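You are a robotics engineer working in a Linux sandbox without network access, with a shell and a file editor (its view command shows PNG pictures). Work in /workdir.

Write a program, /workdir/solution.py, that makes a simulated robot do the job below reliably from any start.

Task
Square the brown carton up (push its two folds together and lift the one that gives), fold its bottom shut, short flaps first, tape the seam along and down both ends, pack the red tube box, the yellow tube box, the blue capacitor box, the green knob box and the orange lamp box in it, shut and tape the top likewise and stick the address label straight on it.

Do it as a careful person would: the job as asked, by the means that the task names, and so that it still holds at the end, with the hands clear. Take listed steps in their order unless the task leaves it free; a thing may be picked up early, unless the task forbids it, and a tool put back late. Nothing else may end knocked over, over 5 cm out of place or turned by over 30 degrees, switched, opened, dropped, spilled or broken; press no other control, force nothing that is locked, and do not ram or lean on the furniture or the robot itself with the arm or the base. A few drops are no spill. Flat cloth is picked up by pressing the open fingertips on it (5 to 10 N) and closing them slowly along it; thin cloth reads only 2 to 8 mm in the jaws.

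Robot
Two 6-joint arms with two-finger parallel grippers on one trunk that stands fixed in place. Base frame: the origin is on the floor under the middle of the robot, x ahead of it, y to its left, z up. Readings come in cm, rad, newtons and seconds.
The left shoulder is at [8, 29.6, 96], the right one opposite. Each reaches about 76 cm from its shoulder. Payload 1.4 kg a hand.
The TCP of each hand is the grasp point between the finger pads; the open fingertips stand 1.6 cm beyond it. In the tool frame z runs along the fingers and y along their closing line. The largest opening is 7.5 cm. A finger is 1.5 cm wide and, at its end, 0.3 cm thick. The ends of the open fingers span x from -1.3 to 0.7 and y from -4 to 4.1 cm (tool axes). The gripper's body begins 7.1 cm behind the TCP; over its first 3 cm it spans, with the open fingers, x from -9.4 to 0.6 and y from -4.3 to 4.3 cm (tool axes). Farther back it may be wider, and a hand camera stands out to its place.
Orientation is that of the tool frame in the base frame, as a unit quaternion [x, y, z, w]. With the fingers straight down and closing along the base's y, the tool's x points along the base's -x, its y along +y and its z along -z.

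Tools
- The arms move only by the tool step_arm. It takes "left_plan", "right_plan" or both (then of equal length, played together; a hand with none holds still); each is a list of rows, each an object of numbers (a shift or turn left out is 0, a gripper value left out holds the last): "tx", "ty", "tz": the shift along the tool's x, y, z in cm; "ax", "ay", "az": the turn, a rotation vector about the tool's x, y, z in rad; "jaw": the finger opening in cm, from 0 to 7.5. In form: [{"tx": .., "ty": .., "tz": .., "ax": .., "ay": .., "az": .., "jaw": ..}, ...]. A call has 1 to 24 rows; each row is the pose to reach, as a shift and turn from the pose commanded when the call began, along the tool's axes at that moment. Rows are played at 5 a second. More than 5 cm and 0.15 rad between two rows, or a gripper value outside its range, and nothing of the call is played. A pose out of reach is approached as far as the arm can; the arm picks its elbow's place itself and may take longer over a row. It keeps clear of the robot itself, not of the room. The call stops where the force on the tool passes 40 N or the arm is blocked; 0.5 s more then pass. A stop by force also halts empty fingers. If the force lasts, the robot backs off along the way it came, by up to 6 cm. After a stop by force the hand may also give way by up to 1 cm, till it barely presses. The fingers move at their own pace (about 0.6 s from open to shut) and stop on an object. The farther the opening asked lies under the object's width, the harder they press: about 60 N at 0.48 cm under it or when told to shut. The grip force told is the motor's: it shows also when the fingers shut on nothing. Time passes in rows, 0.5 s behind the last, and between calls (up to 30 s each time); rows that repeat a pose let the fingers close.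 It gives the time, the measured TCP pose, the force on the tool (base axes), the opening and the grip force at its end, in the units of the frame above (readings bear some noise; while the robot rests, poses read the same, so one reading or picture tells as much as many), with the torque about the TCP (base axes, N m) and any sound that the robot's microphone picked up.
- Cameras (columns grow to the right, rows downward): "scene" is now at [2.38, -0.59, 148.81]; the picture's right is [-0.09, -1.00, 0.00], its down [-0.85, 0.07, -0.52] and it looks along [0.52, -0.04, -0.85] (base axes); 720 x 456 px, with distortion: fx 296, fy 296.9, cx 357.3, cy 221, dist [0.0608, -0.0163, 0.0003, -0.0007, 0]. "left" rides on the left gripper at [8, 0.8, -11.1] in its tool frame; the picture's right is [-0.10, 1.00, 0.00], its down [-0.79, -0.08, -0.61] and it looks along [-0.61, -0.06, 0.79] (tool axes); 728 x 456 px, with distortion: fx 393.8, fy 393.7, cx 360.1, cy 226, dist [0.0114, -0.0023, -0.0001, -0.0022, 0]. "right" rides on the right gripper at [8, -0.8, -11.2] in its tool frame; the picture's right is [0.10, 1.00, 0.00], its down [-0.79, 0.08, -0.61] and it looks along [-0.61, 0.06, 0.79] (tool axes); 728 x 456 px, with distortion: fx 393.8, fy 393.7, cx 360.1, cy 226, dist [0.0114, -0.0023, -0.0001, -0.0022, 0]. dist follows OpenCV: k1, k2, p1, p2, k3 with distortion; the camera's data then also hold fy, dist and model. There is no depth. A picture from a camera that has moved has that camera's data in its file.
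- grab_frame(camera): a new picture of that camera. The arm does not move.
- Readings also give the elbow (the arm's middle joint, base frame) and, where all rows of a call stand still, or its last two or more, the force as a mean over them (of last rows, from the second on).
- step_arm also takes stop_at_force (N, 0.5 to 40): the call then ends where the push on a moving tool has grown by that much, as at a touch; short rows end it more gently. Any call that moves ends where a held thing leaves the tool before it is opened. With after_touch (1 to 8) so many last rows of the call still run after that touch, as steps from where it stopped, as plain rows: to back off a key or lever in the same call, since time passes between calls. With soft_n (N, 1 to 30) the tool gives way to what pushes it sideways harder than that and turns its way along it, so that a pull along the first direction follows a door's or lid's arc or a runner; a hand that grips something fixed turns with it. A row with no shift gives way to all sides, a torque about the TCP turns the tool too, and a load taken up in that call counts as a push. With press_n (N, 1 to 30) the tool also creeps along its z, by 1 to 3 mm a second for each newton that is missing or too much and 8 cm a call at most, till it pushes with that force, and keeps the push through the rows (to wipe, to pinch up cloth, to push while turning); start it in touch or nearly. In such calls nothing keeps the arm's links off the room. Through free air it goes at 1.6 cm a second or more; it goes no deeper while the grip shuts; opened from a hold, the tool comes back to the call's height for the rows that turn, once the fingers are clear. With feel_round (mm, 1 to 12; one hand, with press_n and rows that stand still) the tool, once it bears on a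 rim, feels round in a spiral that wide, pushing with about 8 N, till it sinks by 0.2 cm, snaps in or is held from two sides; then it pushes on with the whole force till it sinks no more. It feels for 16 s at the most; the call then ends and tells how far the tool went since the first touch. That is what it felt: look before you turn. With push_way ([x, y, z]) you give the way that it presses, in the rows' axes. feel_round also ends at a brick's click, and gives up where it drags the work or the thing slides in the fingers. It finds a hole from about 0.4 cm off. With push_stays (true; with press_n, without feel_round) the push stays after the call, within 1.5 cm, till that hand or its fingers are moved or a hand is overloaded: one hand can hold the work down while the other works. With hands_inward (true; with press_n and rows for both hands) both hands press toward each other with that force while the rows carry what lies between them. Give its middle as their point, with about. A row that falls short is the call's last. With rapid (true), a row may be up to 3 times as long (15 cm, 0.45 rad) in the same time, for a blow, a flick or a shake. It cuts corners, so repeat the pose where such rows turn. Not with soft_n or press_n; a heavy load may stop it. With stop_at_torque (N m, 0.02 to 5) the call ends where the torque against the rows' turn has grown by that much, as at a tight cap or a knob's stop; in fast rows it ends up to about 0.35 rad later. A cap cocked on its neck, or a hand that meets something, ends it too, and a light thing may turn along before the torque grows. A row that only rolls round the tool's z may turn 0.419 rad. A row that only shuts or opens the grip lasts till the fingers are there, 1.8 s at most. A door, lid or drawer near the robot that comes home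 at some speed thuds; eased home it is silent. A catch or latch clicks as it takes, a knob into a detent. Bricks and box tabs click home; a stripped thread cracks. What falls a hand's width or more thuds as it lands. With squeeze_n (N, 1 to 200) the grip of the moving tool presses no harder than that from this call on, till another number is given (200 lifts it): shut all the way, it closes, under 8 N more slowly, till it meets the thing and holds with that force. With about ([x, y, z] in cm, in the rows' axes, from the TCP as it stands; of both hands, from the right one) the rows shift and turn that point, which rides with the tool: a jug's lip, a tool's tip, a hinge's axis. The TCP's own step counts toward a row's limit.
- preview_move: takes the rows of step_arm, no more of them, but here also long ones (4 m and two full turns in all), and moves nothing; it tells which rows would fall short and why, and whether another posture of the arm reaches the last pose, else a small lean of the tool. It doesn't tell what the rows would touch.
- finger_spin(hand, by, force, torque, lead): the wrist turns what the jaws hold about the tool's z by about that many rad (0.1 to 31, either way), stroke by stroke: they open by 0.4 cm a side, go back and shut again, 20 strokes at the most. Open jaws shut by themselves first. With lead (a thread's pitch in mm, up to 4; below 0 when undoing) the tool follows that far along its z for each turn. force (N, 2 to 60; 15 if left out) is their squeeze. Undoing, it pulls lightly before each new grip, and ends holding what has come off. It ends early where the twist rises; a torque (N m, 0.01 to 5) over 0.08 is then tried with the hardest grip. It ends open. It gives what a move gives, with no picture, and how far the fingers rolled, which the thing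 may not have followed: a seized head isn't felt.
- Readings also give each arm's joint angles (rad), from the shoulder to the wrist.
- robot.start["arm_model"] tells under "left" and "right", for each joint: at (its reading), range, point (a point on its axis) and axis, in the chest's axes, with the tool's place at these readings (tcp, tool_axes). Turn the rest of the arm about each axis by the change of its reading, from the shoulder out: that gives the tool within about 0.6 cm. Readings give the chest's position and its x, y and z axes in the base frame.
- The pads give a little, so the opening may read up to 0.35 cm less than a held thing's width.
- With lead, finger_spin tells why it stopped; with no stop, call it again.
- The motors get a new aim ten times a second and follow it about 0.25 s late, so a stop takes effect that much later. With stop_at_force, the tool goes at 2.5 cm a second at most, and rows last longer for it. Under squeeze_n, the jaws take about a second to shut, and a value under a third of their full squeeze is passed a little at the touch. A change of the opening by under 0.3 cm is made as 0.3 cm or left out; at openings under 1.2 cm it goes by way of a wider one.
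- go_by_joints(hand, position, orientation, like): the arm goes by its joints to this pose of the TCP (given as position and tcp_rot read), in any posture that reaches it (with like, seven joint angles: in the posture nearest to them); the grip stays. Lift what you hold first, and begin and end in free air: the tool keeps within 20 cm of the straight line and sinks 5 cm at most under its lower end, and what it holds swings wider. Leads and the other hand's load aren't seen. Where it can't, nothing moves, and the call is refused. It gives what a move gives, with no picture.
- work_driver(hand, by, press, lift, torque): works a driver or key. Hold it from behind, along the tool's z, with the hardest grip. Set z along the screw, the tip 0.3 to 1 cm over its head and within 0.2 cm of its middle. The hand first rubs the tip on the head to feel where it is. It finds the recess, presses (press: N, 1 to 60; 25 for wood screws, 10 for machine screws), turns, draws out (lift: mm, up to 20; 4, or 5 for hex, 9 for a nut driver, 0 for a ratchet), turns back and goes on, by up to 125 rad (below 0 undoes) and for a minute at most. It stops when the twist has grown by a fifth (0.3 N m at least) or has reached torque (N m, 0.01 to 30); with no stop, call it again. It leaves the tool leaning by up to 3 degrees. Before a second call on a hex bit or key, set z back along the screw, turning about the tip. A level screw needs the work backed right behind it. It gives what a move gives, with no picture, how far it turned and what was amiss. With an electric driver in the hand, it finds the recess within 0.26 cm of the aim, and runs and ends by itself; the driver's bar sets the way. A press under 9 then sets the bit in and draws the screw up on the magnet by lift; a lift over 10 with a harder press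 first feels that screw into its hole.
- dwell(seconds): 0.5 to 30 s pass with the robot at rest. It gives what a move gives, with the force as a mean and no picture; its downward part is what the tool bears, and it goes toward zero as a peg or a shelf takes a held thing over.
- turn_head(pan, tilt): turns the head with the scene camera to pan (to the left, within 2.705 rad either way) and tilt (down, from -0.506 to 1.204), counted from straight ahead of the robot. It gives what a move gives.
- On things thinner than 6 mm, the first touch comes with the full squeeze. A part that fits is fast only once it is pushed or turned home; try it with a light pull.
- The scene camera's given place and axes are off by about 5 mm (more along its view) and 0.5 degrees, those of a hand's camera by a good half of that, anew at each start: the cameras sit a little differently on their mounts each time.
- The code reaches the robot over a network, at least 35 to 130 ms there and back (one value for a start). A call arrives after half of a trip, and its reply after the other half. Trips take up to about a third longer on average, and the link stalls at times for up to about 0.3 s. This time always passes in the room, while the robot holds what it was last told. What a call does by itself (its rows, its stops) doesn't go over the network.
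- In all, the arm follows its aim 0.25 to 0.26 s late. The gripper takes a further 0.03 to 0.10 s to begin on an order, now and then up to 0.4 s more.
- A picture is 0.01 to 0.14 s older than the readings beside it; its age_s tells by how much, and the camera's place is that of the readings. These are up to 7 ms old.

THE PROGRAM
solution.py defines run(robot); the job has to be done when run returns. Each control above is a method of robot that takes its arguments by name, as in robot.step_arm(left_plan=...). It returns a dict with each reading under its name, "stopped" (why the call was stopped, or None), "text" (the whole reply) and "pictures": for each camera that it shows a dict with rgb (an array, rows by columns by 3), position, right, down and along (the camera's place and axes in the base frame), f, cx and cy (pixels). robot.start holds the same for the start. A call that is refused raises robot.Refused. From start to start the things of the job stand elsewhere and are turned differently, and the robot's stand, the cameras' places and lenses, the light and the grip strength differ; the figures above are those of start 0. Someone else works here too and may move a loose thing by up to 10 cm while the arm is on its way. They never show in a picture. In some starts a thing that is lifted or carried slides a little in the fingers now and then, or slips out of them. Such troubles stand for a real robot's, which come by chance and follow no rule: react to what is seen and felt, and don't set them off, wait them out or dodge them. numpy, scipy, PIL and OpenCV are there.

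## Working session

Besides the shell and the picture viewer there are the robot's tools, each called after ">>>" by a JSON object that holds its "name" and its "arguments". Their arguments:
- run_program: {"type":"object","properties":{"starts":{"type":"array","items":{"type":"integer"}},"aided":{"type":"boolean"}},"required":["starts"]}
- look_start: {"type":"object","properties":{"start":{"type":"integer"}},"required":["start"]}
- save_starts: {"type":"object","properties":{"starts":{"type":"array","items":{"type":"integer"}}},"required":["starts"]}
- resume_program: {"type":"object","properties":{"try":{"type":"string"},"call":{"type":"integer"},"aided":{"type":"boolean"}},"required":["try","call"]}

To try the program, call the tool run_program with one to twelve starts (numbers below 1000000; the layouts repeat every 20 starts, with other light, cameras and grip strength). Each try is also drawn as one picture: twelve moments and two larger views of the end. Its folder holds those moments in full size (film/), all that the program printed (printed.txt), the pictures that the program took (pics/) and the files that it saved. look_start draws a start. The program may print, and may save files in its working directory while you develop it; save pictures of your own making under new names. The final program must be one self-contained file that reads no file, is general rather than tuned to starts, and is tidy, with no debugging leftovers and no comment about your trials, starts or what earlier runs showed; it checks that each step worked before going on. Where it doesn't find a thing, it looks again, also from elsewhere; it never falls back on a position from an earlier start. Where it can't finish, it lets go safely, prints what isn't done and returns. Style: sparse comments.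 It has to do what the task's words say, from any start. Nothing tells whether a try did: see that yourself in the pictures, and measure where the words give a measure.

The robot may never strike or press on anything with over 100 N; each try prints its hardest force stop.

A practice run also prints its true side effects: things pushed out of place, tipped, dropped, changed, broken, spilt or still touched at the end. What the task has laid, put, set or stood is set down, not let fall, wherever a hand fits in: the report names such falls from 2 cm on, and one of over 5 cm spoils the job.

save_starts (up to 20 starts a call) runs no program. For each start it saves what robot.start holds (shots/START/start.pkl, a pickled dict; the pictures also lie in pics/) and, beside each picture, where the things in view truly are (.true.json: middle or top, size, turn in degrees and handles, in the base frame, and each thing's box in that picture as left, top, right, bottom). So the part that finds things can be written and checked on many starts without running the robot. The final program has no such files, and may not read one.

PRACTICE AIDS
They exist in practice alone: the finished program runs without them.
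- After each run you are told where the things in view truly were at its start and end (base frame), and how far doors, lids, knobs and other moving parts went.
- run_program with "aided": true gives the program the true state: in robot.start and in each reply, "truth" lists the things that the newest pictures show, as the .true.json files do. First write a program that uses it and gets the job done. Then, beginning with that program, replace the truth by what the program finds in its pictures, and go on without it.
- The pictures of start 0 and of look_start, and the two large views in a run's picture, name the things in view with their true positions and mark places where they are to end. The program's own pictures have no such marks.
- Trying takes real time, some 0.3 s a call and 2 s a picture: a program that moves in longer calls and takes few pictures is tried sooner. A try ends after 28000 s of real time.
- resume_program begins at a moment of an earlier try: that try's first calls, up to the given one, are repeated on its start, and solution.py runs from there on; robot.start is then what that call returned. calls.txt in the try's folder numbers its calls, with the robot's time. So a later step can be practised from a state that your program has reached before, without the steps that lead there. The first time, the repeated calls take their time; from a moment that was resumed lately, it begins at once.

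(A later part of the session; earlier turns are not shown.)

```bash
cd /workdir; wc -l src/*.py dev/*.py | tail -70; cat src/a_geom.py src/b_arm.py
```

```text
   100 src/a_geom.py
   287 src/b_arm.py
   190 src/c_sight.py
   403 src/d_job.py
    11 dev/chk.py
    64 dev/col.py
    12 dev/crop.py
    92 dev/devlib.py
    48 dev/dry.py
    37 dev/e1.py
    35 dev/e10.py
    44 dev/e11.py
    45 dev/e12.py
    20 dev/e13.py
    45 dev/e14.py
    33 dev/e15.py
    27 dev/e16.py
    24 dev/e17.py
    18 dev/e18.py
    15 dev/e19.py
    38 dev/e2.py
    21 dev/e20.py
    24 dev/e21.py
    21 dev/e22.py
    18 dev/e23.py
    15 dev/e24.py
    24 dev/e25.py
    18 dev/e26.py
    30 dev/e27.py
    51 dev/e28.py
    41 dev/e29.py
    23 dev/e3.py
    41 dev/e30.py
    40 dev/e31.py
    36 dev/e32.py
    31 dev/e33.py
    52 dev/e34.py
    53 dev/e35.py
     6 dev/e36.py
    15 dev/e37.py
    10 dev/e38.py
     8 dev/e39.py
    31 dev/e4.py
    21 dev/e40.py
    17 dev/e41.py
    15 dev/e42.py
    20 dev/e43.py
    33 dev/e44.py
    22 dev/e45.py
    21 dev/e5.py
    48 dev/e6.py
    29 dev/e7.py
    36 dev/e8.py
    36 dev/e9.py
    63 dev/env.py
   152 dev/explib.py
    19 dev/fit1.py
    74 dev/fit2.py
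    38 dev/fit3.py
    40 dev/gunlib.py
    74 dev/kin.py
     1 dev/model.py
    13 dev/mont.py
    28 dev/scan.py
     6 dev/tr.py
    26 dev/vis.py
  3029 total
import cv2
import numpy as np
from scipy.ndimage import map_coordinates
from scipy.optimize import least_squares
from scipy.spatial.transform import Rotation

X, Y, Z = np.eye(3)
DOWN = np.diag([-1.0, 1.0, -1.0])
TIP = 1.6
TABLE = 74.0


class Failed(Exception):
    pass


def vec(*v):
    return np.array(v, float)


def unit(v):
    return np.asarray(v, float) / np.linalg.norm(v)


def turn(v):
    return Rotation.from_rotvec(v).as_matrix()


def rotvec(R):
    return Rotation.from_matrix(R).as_rotvec()


def rx(deg):
    c, s = np.cos(np.radians(deg)), np.sin(np.radians(deg))
    return np.array([[1, 0, 0], [0, c, -s], [0, s, c]])


def ry(deg):
    c, s = np.cos(np.radians(deg)), np.sin(np.radians(deg))
    return np.array([[c, 0, s], [0, 1, 0], [-s, 0, c]])


def rz(deg):
    c, s = np.cos(np.radians(deg)), np.sin(np.radians(deg))
    return np.array([[c, -s, 0], [s, c, 0], [0, 0, 1]])


def axes(z, x=None, y=None):
    """Frame with this z and the nearest x or y."""
    z = unit(z)
    if x is not None:
        y = unit(np.cross(z, x))
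    x = unit(np.cross(y, z))
    return np.column_stack([x, np.cross(z, x), z])


def wrap(deg, period=360):
    return (deg + period / 2) % period - period / 2


def tip(point, R):
    """Tool pose that puts the fingertips at a point."""
    return np.asarray(point, float) - TIP * R[:, 2], R


def compose(a, b):
    return a[0] + a[1] @ b[0], a[1] @ b[1]


def inverse(pose):
    return -pose[1].T @ pose[0], pose[1].T


def raised(pose, cm):
    return pose[0] + cm * Z, pose[1]


def blend(a, b, share):
    return a[0] + (b[0] - a[0]) * share, turn(rotvec(b[1] @ a[1].T) * share) @ a[1]


def heading(R):
    return np.degrees(np.arctan2(R[1, 0], R[0, 0]))


def block(x, y, yaw, half_x, half_y, height=0):
    """An upright block on the table: centre, axes and half sizes."""
    return vec(x, y, TABLE + height / 2), rz(yaw), vec(half_x, half_y, height / 2)


def apart(a, b):
    """Gap between two blocks, seen from above."""
    (P, R, h), (Q, S, k) = a, b
    ways = np.vstack([unit(v * vec(1, 1, 0)) for v in (R[:, 0], R[:, 1], S[:, 0], S[:, 1])])
    return (np.abs(ways @ (P - Q)) - np.abs(ways @ R) @ h - np.abs(ways @ S) @ k).max()


def steps(a, b, n):
    """n values from a (left out) to b."""
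    return list(np.linspace(a, b, n + 1)[1:])


# ---------------------------------------------------------------- arms

UPPER, FORE, BEND, WRIST = 26.4, 25.225, 0.2404, 7.38
HAND = vec(4.4, 0, 16.68)
LIMITS = np.array([[-2.58, 3.01], [-1.53, 2.05], [0.45, 3.05], [-1.535, 1.535], [0.04, 3.10], [-2.059, 2.059]])
SPARE = 0.035
FRICTION = np.radians([0.38, 1.35, 1.0, 1.15, 1.25, 1.15])
DROOP = np.radians([0, -0.15, -0.2, 0, 0, 0])
STIFFNESS = vec(80, 80, 80, 10, 10, 10)
FINGER = np.array([[-0.3, 0.2, 0.9, 0.8], [-1.3, 0.4, -1.3, 1.6], [-1.5, 0.6, -4, 1.9], [-4.8, 0.6, -4.5, 1.9]])
PALM = np.array([[x, y, -8, 2.4] for x in (-1.4, -7.4) for y in (-2.4, 2.4)] + [[-4.4, 0, -12, 3.3], [-4.4, 0, -15, 3.3]]
                + [[9, 0, -12.3, 2.3], [5, 0, -13, 1.4], [1.5, 0, -13, 1.4]])
HOME = vec(0, -0.6, 1.9, 0.6, 1.57, 0)


class Arm:
    """Joint angles are as read; poses are true ones, that is, corrected by offset and bias."""

    def __init__(self, side):
        self.side = side
        self.sign = -1 if side == 'left' else 1
        self.base = vec(6, -30 * self.sign, 96)
        self.offset, self.bias = np.zeros(6), np.zeros(3)
        self.trim = np.zeros(6)
        self.way = np.zeros(6)
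        self.load = self.weight = None
        self.held = np.zeros((0, 4))

    def chain(self, q):
        s, d = self.sign, np.degrees(q)
        R1 = rz(s * d[0])
        shoulder = self.base + 2 * R1[:, 0]
        elbow = shoulder + UPPER * R1 @ ry(d[1])[:, 2]
        pitch = elbow + FORE * R1 @ ry(d[1] + d[2] - np.degrees(BEND))[:, 2]
        R4 = R1 @ ry(d[1] + d[2] + d[3])
        wrist = pitch + WRIST * R4[:, 2]
        R = R4 @ rx(s * (d[4] - 90)) @ rz(s * d[5])
        points = np.array([self.base, shoulder, elbow, pitch, wrist, wrist])
        spins = np.array([s * Z, R1[:, 1], R1[:, 1], R1[:, 1], s * R4[:, 0], s * R[:, 2]])
        return wrist + R @ HAND, R, points, spins

    def pose(self, q=None):
        P, R = self.chain((self.q if q is None else q) + self.offset)[:2]
        return P + self.bias, R

    def solve(self, P, R):
        """Joints for a pose and their least distance from a limit (negative: out of reach)."""
        s = self.sign
        w = P - R @ HAND - self.base - self.bias
        yaw = np.arctan2(w[1], w[0])
        M = rz(-np.degrees(yaw)) @ R
        lean = np.arctan2(M[0, 2], M[2, 2])
        r, h = np.hypot(w[0], w[1]) - 2 - WRIST * np.sin(lean), w[2] - WRIST * np.cos(lean)
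        c = (r * r + h * h - UPPER ** 2 - FORE ** 2) / (2 * UPPER * FORE)
        bend = np.arccos(np.clip(c, -1, 1))
        q2 = np.arctan2(r, h) - np.arctan2(FORE * np.sin(bend), UPPER + FORE * np.cos(bend))
        q4 = wrap(lean - q2 - bend - BEND, 2 * np.pi)
        q = vec(s * yaw, q2, bend + BEND, q4, np.pi / 2 - s * np.arcsin(np.clip(M[1, 2], -1, 1)),
                s * np.arctan2(M[1, 0], M[1, 1])) - self.offset
        return q, min((q - LIMITS[:, 0]).min(), (LIMITS[:, 1] - q).min()) - max(0, c - 1)

    def joints(self, P, R):
        """Joints for a pose; at a limit the fingertips keep their place and the hand leans a little."""
        q, room = self.solve(P, R)
        if room > SPARE:
            return q

        def miss(q):
            P1, R1 = self.pose(q)
            return np.r_[P1 - P + TIP * (R1 - R)[:, 2], 3 * rotvec(R1 @ R.T)]
        low, high = LIMITS[:, 0] + SPARE, LIMITS[:, 1] - SPARE
        fit = least_squares(miss, np.clip(q, low + 1e-6, high - 1e-6), bounds=(low, high), ftol=1e-4)
        if np.linalg.norm(fit.fun) > 0.6:
            raise Failed(f'the {self.side} hand cannot reach {np.round(P)}')
        return fit.x

    def balls(self, q):
        """Centres and radii of balls that cover the arm and what it holds."""
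        P, R, (_, _, elbow, pitch, wrist, _), spins = self.chain(q + self.offset)
        fingers = [FINGER * vec(1, s, 1, 1) + vec(0, s * self.width / 2, 0, 0) for s in (-1, 1)]
        hand = np.vstack(fingers + [PALM, self.held])
        knee = pitch + turn(BEND * spins[2]) @ (elbow - pitch)
        motor = -self.sign * spins[4]
        links = np.vstack([elbow, np.linspace(knee, pitch, 6), (pitch + wrist) / 2 + 3 * motor, np.linspace(wrist, wrist + 6 * motor, 3)])
        return np.vstack([P + hand[:, :3] @ R.T, links]) + self.bias, np.r_[hand[:, 3], [4.5] * 7, [3.6] * 4]

    def hand(self, swing, lean, roll=0):
        """Leans the fingers forward, swings them inward and rolls them, mirrored for the two arms."""
        return rz(self.sign * swing) @ ry(-lean) @ rz(self.sign * roll) @ DOWN

    def yielding(self, q, force, point):
        """How far the joints give while the tool exerts a force at a point of its own frame."""
        P, R, points, spins = self.chain(q + self.offset)
        return (np.cross(P + R @ point - points, force) * spins).sum(1) / 100 / STIFFNESS

    def command(self, q):
        """Motor aim that brings the joints to q against friction and load."""
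        step = q - self.goal
        self.way = np.where(np.abs(step) > 5e-4, np.sign(step), self.way)
        self.goal = q
        aim = q + FRICTION * self.way + DROOP + self.trim
        for load in (self.load, self.weight):
            if load is not None:
                aim = aim + self.yielding(q, *load)
        return np.clip(aim, LIMITS[:, 0] - vec(0, 0, 0.1, 0, 0, 0), LIMITS[:, 1])

    def read(self, reply):
        k = self.side + '_'
        self.q = np.delete(reply[k + 'joint angles'], 2)
        self.force = np.array(reply[k + 'contact_force'])
        self.width = reply[k + 'grip_width']

    def rest(self):
        self.aim, self.goal = self.q.copy(), self.q.copy()
        self.way, self.trim = np.zeros(6), np.zeros(6)

    @property
    def target(self):
        return self.pose(self.goal)

    @property
    def tip(self):
        P, R = self.pose()
        return P + TIP * R[:, 2]


class Body:
    def __init__(self, robot):
        self.robot = robot
        self.left, self.right = self.arms = Arm('left'), Arm('right')
        self.room = {'platform': (vec(0, 0, 80), np.eye(3), vec(17, 44, 8)),
                     'mast': (vec(-3, 0, 125), np.eye(3), vec(4, 4, 40)),
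                     'table': (vec(60, 0, TABLE - 10), np.eye(3), vec(50, 70, 10))}
        self.heard = ''
        self.note(robot.start)
        for arm in self.arms:
            arm.rest()

    def note(self, reply):
        for arm in self.arms:
            arm.read(reply)
        self.heard += ''.join(line for line in reply['text'].splitlines() if line.startswith('heard'))
        return reply

    def drive(self, aims, jaws=None, **options):
        """Plays lists of motor aims."""
        n = max(map(len, aims.values()))
        rows = {arm: [arm.aim] for arm in aims}
        for k in range(n):
            ends = {arm: (rows[arm][-1], a[min(k, len(a) - 1)]) for arm, a in aims.items()}
            parts = 1
            for arm, (a, b) in ends.items():
                (P0, R0), (P1, R1) = arm.chain(a)[:2], arm.chain(b)[:2]
                parts = max(parts, int(np.linalg.norm(P1 - P0) / 4.7) + 1,
                            int(np.linalg.norm(rotvec(R0.T @ R1)) / 0.143) + 1)
            for arm, (a, b) in ends.items():
                rows[arm] += steps(a, b, parts)
        for first in range(1, len(next(iter(rows.values()))), 24):
            plans = {}
            for arm, qs in rows.items():
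                start = inverse(arm.chain(arm.aim)[:2])
                plan = plans[arm.side + '_plan'] = []
                for q in qs[first:first + 24]:
                    P, R = compose(start, arm.chain(q)[:2])
                    plan.append(dict(zip(('tx', 'ty', 'tz', 'ax', 'ay', 'az'), np.r_[P, rotvec(R)].tolist())))
                    if jaws and arm in jaws:
                        plan[-1]['jaw'] = float(jaws[arm])
                    arm.aim = q
            stopped = self.note(self.robot.step_arm(**plans, **options))['stopped']
            if stopped:
                for arm in self.arms:
                    arm.rest()
                raise Failed(stopped)

    def track(self, frames, jaws=None, at=vec(0, 0, TIP), **options):
        """Plays one frame a row; a frame gives for each arm a pose and the force to exert at a tool point."""
        joints = [{arm: arm.joints(*pose) for arm, (pose, _) in frame.items()} for frame in frames]
        aims = {arm: [] for arm in frames[0]}
        for frame, qs in zip(frames, joints):
            for arm, (_, force) in frame.items():
                arm.load = None if force is None else (force, at)
                aims[arm].append(arm.command(qs[arm]))
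        self.drive(aims, jaws, **options)

    def glide(self, goals, speed=2.0, jaws=None, **options):
        """Straight lines to poses, at about speed cm a row and without any force."""
        starts = {arm: arm.target for arm in goals}
        n = 1 + int(max(max(np.linalg.norm(goals[arm][0] - P) / speed,
                            np.linalg.norm(rotvec(goals[arm][1] @ R.T)) / min(0.12, 0.06 * speed))
                        for arm, (P, R) in starts.items()))
        self.track([{arm: (blend(starts[arm], goals[arm], s), None) for arm in goals} for s in steps(0, 1, n)],
                   jaws, **options)

    def move(self, arm, *poses, **options):
        for pose in poses:
            self.glide({arm: pose}, **options)

    def shift(self, arm, by, **options):
        P, R = arm.target
        self.glide({arm: (P + by, R)}, **options)

    def press(self, forces, rows=5, at=vec(0, 0, TIP)):
        """Changes the forces that the hands exert where they stand."""
        old = {arm: arm.load[0] if arm.load else np.zeros(3) for arm in forces}
        self.track([{arm: (arm.target, old[arm] + (force - old[arm]) * s) for arm, force in forces.items()}
                    for s in steps(0, 1, rows)], at=at)

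    def settle(self, *arms, rounds=2):
        """Removes what is left of the joints' lag, in free air."""
        for _ in range(rounds):
            aims = {}
            for arm in arms:
                miss = arm.goal - arm.q
                off = np.abs(miss) > np.radians([0.08, 0.12, 0.12, 0.25, 0.3, 0.6])
                if off.any():
                    arm.trim = arm.trim + miss * off * np.where(miss * arm.way < 0, 0.5, 1)
                    arm.way = np.where(off, np.sign(miss), arm.way)
                    aims[arm] = [arm.command(arm.goal)]
            if aims:
                self.drive(aims)

    def jaws(self, openings, **options):
        self.drive({arm: [arm.aim] for arm in openings}, openings, **options)

    def wait(self, seconds):
        self.note(self.robot.dwell(seconds=seconds))

    def gauge(self, arm, without=()):
        """A function that tells how far the arm is from everything else at given joints."""
        centres, frames, halves = map(np.array, zip(*(v for k, v in self.room.items() if k not in without)))
        other = self.left if arm is self.right else self.right
        others, sizes = other.balls(other.goal)

        def clearance(q):
            points, radii = arm.balls(q)
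            d = np.abs((points - centres[:, None]) @ frames) - halves[:, None]
            to_blocks = np.linalg.norm(np.maximum(d, 0), axis=2) + np.minimum(d.max(2), 0)
            to_other = np.linalg.norm(points - others[:, None], axis=2) - sizes[:, None]
            return (np.vstack([to_blocks, to_other]) - radii).min()
        return clearance

    def route(self, arm, goal):
        """Joint angles along a clear way to the goal."""
        clearance, start = self.gauge(arm), arm.goal
        first, last = clearance(start), clearance(goal)

        def line(a, b):
            return steps(a, b, int(np.abs(b - a) @ vec(12, 11, 9, 7, 6, 5)) + 1)

        def clear(q):
            return clearance(q) > min(3, first - 0.3 + 4 * np.abs(q - start).sum(), last - 0.3 + 4 * np.abs(q - goal).sum())

        rng = np.random.default_rng(0)
        for spread in (0, 0.15, 0.3, 0.3, 0.5, 0.5, 0.8, 0.8):
            ways = []
            for k in range(150 if spread else 1):
                vias = np.array([start, goal] if k % 2 else [(start + goal) / 2])
                vias = np.clip(vias + spread * rng.normal(size=vias.shape) * vec(0.6, 0.7, 0.8, 1, 1, 1),
                               LIMITS[:, 0] + 0.12, LIMITS[:, 1] - 0.12)
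                stops = [start, *vias, goal]
                if all(map(clear, vias)):
                    ways.append([q for a, b in zip(stops, stops[1:]) for q in line(a, b)])
            for way in sorted(ways, key=len):
                if all(map(clear, way[1::3] + way[2::3] + way[::3])):
                    return way
        raise Failed(f'no clear way for the {arm.side} arm')

    def travel(self, arm, goal, jaw=None):
        """Takes an arm to a pose or to joint angles, round whatever is in the way."""
        goal = arm.joints(*goal) if isinstance(goal, tuple) else goal
        arm.trim, arm.load = np.zeros(6), None
        if jaw is not None and jaw < arm.width - 0.3:
            self.jaws({arm: jaw})
        if np.abs(goal - arm.goal).max() > 1e-3:
            self.drive({arm: [arm.command(q) for q in self.route(arm, goal)]})
        if jaw is not None and jaw > arm.width + 0.3:
            self.jaws({arm: jaw})

    def jump(self, arm, q):
        """Goes by joints, which also fixes the commanded pose absolutely."""
        P, R = arm.chain(q)[:2]
        self.note(self.robot.go_by_joints(hand=arm.side, position=P.tolist(), like=np.insert(q, 2, 0).tolist(),
                                          orientation=Rotation.from_matrix(R).as_quat().tolist()))
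        arm.rest()
        arm.aim = q.copy()
```

```bash
cd /workdir; cat src/c_sight.py
```

```text
# ---------------------------------------------------------------- sight

CALIBRATION_POSES = np.array([[0.15, -0.38, 2.71, -0.28, 1.71, -1.86], [0.73, -0.15, 1.56, 1.25, 2.34, -1.25],
                              [0.35, -0.1, 1.6, 1.35, 1.57, 0.2], [-0.38, -0.57, 2.45, 0.78, 0.35, 1.18],
                              [-0.05, 0.26, 1.39, 1.02, 0.67, 1.64], [-0.45, -0.7, 2.21, 1.26, 0.35, 1.28]])
HANGING = vec(0.2, 0.2, 1.65, 1.29, 1.57, 0.2)
TINTS = {'red': (8, 25, 0.45), 'orange': (54, 12, 0.6), 'yellow': (80, 12, 0.65), 'green': (144, 35, 0.35), 'blue': (243, 45, 0.28),
         'brown': (55, 60, 0.22), 'tape': (55, 60, 0.53), 'coloured': (0, 400, 0.35)}


def cuboid(xs, ys, zs):
    return np.array([[x, y, z] for x in xs for y in ys for z in zs], float)


def cylinder(x, y, radius, zs):
    return np.array([[x + radius * np.cos(a), y + radius * np.sin(a), z] for a in np.arange(16) * np.pi / 8 for z in zs])


def soft(x):
    return np.clip(0.5 + x / 2, 0, 1)


def white_of(rgb):
    colours = cv2.blur(rgb, (5, 5)).reshape(-1, 3)
    low, high = np.percentile(colours.min(1), [88, 96])
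    return np.median(colours[(colours.min(1) >= low) & (colours.min(1) <= high)], 0)


class Camera:
    def __init__(self, name, arm=None):
        self.name, self.arm = name, arm
        self.skew, self.white = np.zeros(6), None


class View:
    """A picture, whose camera's place follows the calibration."""

    def __init__(self, picture, camera):
        self.rgb, self.camera, self.arm = picture['rgb'], camera, camera.arm
        self.lens = np.array([[picture['f'], 0, picture['cx']], [0, picture['fy'], picture['cy']], [0, 0, 1]])
        self.dist = np.array(picture['dist'], float)
        U, _, V = np.linalg.svd(np.column_stack([picture['right'], picture['down'], picture['along']]))
        self.mount, self.play = (np.array(picture['position']), U @ V), np.zeros(6)
        if self.arm:
            self.q = self.arm.q
            self.mount = compose(inverse(self.arm.chain(self.q)[:2]), self.mount)
        self.clear, self.maps = np.ones(self.rgb.shape[:2], np.uint8), {}
        self.settle()

    def settle(self):
        self.pose = compose(self.mount, (self.camera.skew[:3], turn(self.camera.skew[3:])))
        if self.arm:
            self.pose = compose(self.arm.pose(self.q + self.play), self.pose)

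    def rays(self, pixels):
        """Unit rays in the camera's own axes."""
        flat = cv2.undistortPoints(np.reshape(pixels, (-1, 1, 2)).astype(float), self.lens, self.dist)[:, 0]
        rays = np.c_[flat, np.ones(len(flat))]
        return rays / np.linalg.norm(rays, axis=1, keepdims=True)

    def pixels(self, points):
        x, y, z = np.moveaxis((points - self.pose[0]) @ self.pose[1], -1, 0)
        x, y = np.clip(x / np.maximum(z, 0.1), -5, 5), np.clip(y / np.maximum(z, 0.1), -5, 5)
        k1, k2, p1, p2, k3 = self.dist
        r = np.minimum(x * x + y * y, 2.5)
        gain = 1 + r * (k1 + r * (k2 + r * k3))
        u, v = x * gain + 2 * p1 * x * y + p2 * (r + 2 * x * x), y * gain + 2 * p2 * x * y + p1 * (r + 2 * y * y)
        return np.stack([u, v], -1) * self.lens.diagonal()[:2] + self.lens[:2, 2]

    def hide(self, corners):
        """Marks what a convex solid covers as unknown."""
        between = np.linspace(corners, corners[:, None], 7).reshape(-1, 3)
        ahead = between[(between - self.pose[0]) @ self.pose[1][:, 2] > 1]
        if len(ahead):
            cv2.fillConvexPoly(self.clear, cv2.convexHull(self.pixels(ahead).round().astype(np.int32)), 0)

    def map(self, tint):
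        """1 where the picture has this tint, -1 where it has not, 0 where it is hidden."""
        if tint not in self.maps:
            rgb = cv2.GaussianBlur(self.rgb.astype(np.float32), (0, 0), 0.7)
            r, g, b = np.moveaxis(np.log((rgb + 4) / (self.camera.white + 4)), -1, 0)
            strength, hue = np.hypot(r - g, g - b), np.degrees(np.arctan2(g - b, r - g))
            if tint == 'pale':
                share = soft((0.25 - strength) / 0.1) * soft((g + 1.1) / 0.2)
            elif tint == 'bright':
                share = soft((b + 0.4) / 0.4)
            else:
                middle, width, least = TINTS[tint]
                share = soft((strength / least - 1) / 0.4) * soft((1 - np.abs(wrap(hue - middle)) / width) / 0.3)
            self.maps[tint] = 2 * share - 1
        return self.maps[tint]

    def sample(self, tint, pixels):
        where = np.moveaxis(pixels[..., ::-1], -1, 0)
        return map_coordinates(self.map(tint), where, order=1) * map_coordinates(self.clear, where, order=0)

    def outline(self, corners, count=48):
        """Points round a convex solid's silhouette, with the outward normals in the picture."""
        pixels = self.pixels(corners)
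        ring = cv2.convexHull(pixels.astype(np.float32), returnPoints=False)[:, 0]
        ring = np.r_[ring, ring[0]]
        sides = np.diff(pixels[ring], axis=0)
        lengths = np.linalg.norm(sides, axis=1) + 1e-6
        place = np.interp((np.arange(count) + 0.5) / count * lengths.sum(), np.r_[0, lengths.cumsum()], np.arange(len(ring)))
        k = place.astype(int)
        points = corners[ring[k]] + (place - k)[:, None] * (corners[ring[k + 1]] - corners[ring[k]])
        return points, sides[k, ::-1] * vec(1, -1) / lengths[k, None]

    def agreement(self, shape, pose, shifts, margin):
        """How well a shape's outlines part their tints from the rest, for each shift of the pose: 1 at best."""
        total = 0
        for tint, corners in shape:
            points, normals = self.outline(pose[0] + corners @ pose[1].T)
            pixels = self.pixels(points + shifts[:, None])
            across = normals * max(1.2, margin * self.lens[0, 0] / np.linalg.norm(points.mean(0) - self.pose[0]))
            total = total + (self.sample(tint, pixels - across) - self.sample(tint, pixels + across)).mean(1) / 2
        return total / len(shape)

    def fit(self, shape, pose, reach, swing, step=1.2):
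        """Shifts a pose in its xy plane by up to reach and turns it by up to swing; gives the best and its agreement."""
        radius = max(np.linalg.norm(corners[:, :2], axis=1).max() for _, corners in shape)
        while step > 0.04:
            line = np.linspace(-reach, reach, 2 * int(np.ceil(reach / step)) + 1)
            shifts = cuboid(line, line, [0]) @ pose[1].T
            turns = np.linspace(-swing, swing, 2 * int(np.ceil(np.radians(swing) * radius / step)) + 1)
            scores = np.array([self.agreement(shape, (pose[0], pose[1] @ rz(a)), shifts, 0.8 * step) for a in turns])
            k, n = np.unravel_index(scores.argmax(), scores.shape)
            pose = pose[0] + shifts[n], pose[1] @ rz(turns[k])
            reach, swing, step = 1.2 * step, min(swing, np.degrees(1.2 * step / radius)), 0.4 * step
        return pose, self.agreement(shape, pose, np.zeros((1, 3)), 0.5)[0]

    def features(self):
        grey = cv2.cvtColor(self.rgb, cv2.COLOR_RGB2GRAY)
        keys, marks = cv2.SIFT_create(1500, contrastThreshold=0.015, enable_precise_upscale=True).detectAndCompute(grey, None)
        return self.rays([k.pt for k in keys]), np.sqrt(marks / marks.sum(1, keepdims=True))


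def match(views):
    """Rays that two views have in common: the views' numbers and the rays in each."""
    found, rows = [view.features() for view in views], []
    for i, (rays, marks) in enumerate(found):
        for j, (other_rays, other_marks) in enumerate(found[:i]):
            likeness = marks @ other_marks.T
            second, first = np.sqrt(np.maximum(2 - 2 * np.sort(likeness, 1)[:, -2:].T, 0))
            best = likeness.argmax(1)
            good = np.flatnonzero((first < 0.75 * second) & (likeness.argmax(0)[best] == np.arange(len(best))))
            rows += [np.r_[i, j, rays[k], other_rays[best[k]]] for k in good if np.linalg.norm(rays[k] - other_rays[best[k]]) > 0.03]
    rows = np.array(rows)
    return rows[:, 0].astype(int), rows[:, 1].astype(int), rows[:, 2:5], rows[:, 5:]


def adjust(views, cameras):
    """Finds the joints' offsets and the cameras' skews at which matching rays meet; gives the points where they do."""
    i, j, a, b = match(views)
    unknowns = [(view.play, np.radians([0.1, 0.1, 0.1, 0.22, 0.22, 0.22])) for view in views if view.arm]
    for camera in cameras:
        unknowns.append((camera.skew, np.repeat([0.3, 0.006], 3) * (0.6 if camera.arm else 1)))
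        if camera.arm:
            unknowns += [(camera.arm.offset, np.radians([0.3, 0.3, 0.3, 3, 3, 3])), (camera.arm.bias, np.full(3, 0.25))]

    def rays(w):
        for values, spread in unknowns:
            values[:], w = w[:len(values)] * spread, w[len(values):]
        for arm in (camera.arm for camera in cameras if camera.arm):
            arm.bias += arm.chain(HANGING)[0] - arm.chain(HANGING + arm.offset)[0]
        for view in views:
            view.settle()
        places, frames = map(np.array, zip(*(view.pose for view in views)))
        return places[i], places[j] - places[i], np.einsum('nij,nj->ni', frames[i], a), np.einsum('nij,nj->ni', frames[j], b)

    def misses(w):
        _, base, u, v = rays(w)
        m, n = np.cross(base, u), np.cross(base, v)
        return (m * v).sum(1) / np.sqrt((m * m + n * n).sum(1))
    w, pair = np.zeros(sum(len(values) for values, _ in unknowns)), i * len(views) + j
    for scale in (0.05, 0.03, 0.02, 0.01, 0.005, 0.003, 0.002, 0.0015):
        miss = misses(w)
        slopes = np.column_stack([(misses(w + 1e-3 * e) - miss) / 1e-3 for e in np.eye(len(w))])
        for _ in range(4):
            miss = misses(w)
            weight = 1 / (1 + (miss / scale) ** 2) ** 2
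            weight = weight / (1 + np.bincount(pair, weight)[pair] / 30) / min(scale, 0.005) ** 2
            w = w - np.linalg.solve(slopes.T * weight @ slopes + np.eye(len(w)), slopes.T * weight @ miss + w)
    met = np.abs(misses(w)) < 0.002
    place, base, u, v = rays(w)
    normal = np.cross(u, v)
    square = (normal * normal).sum(1)
    return (place + u * ((np.cross(base, v) * normal).sum(1) / square)[:, None])[met & (square > 0.06)]
```

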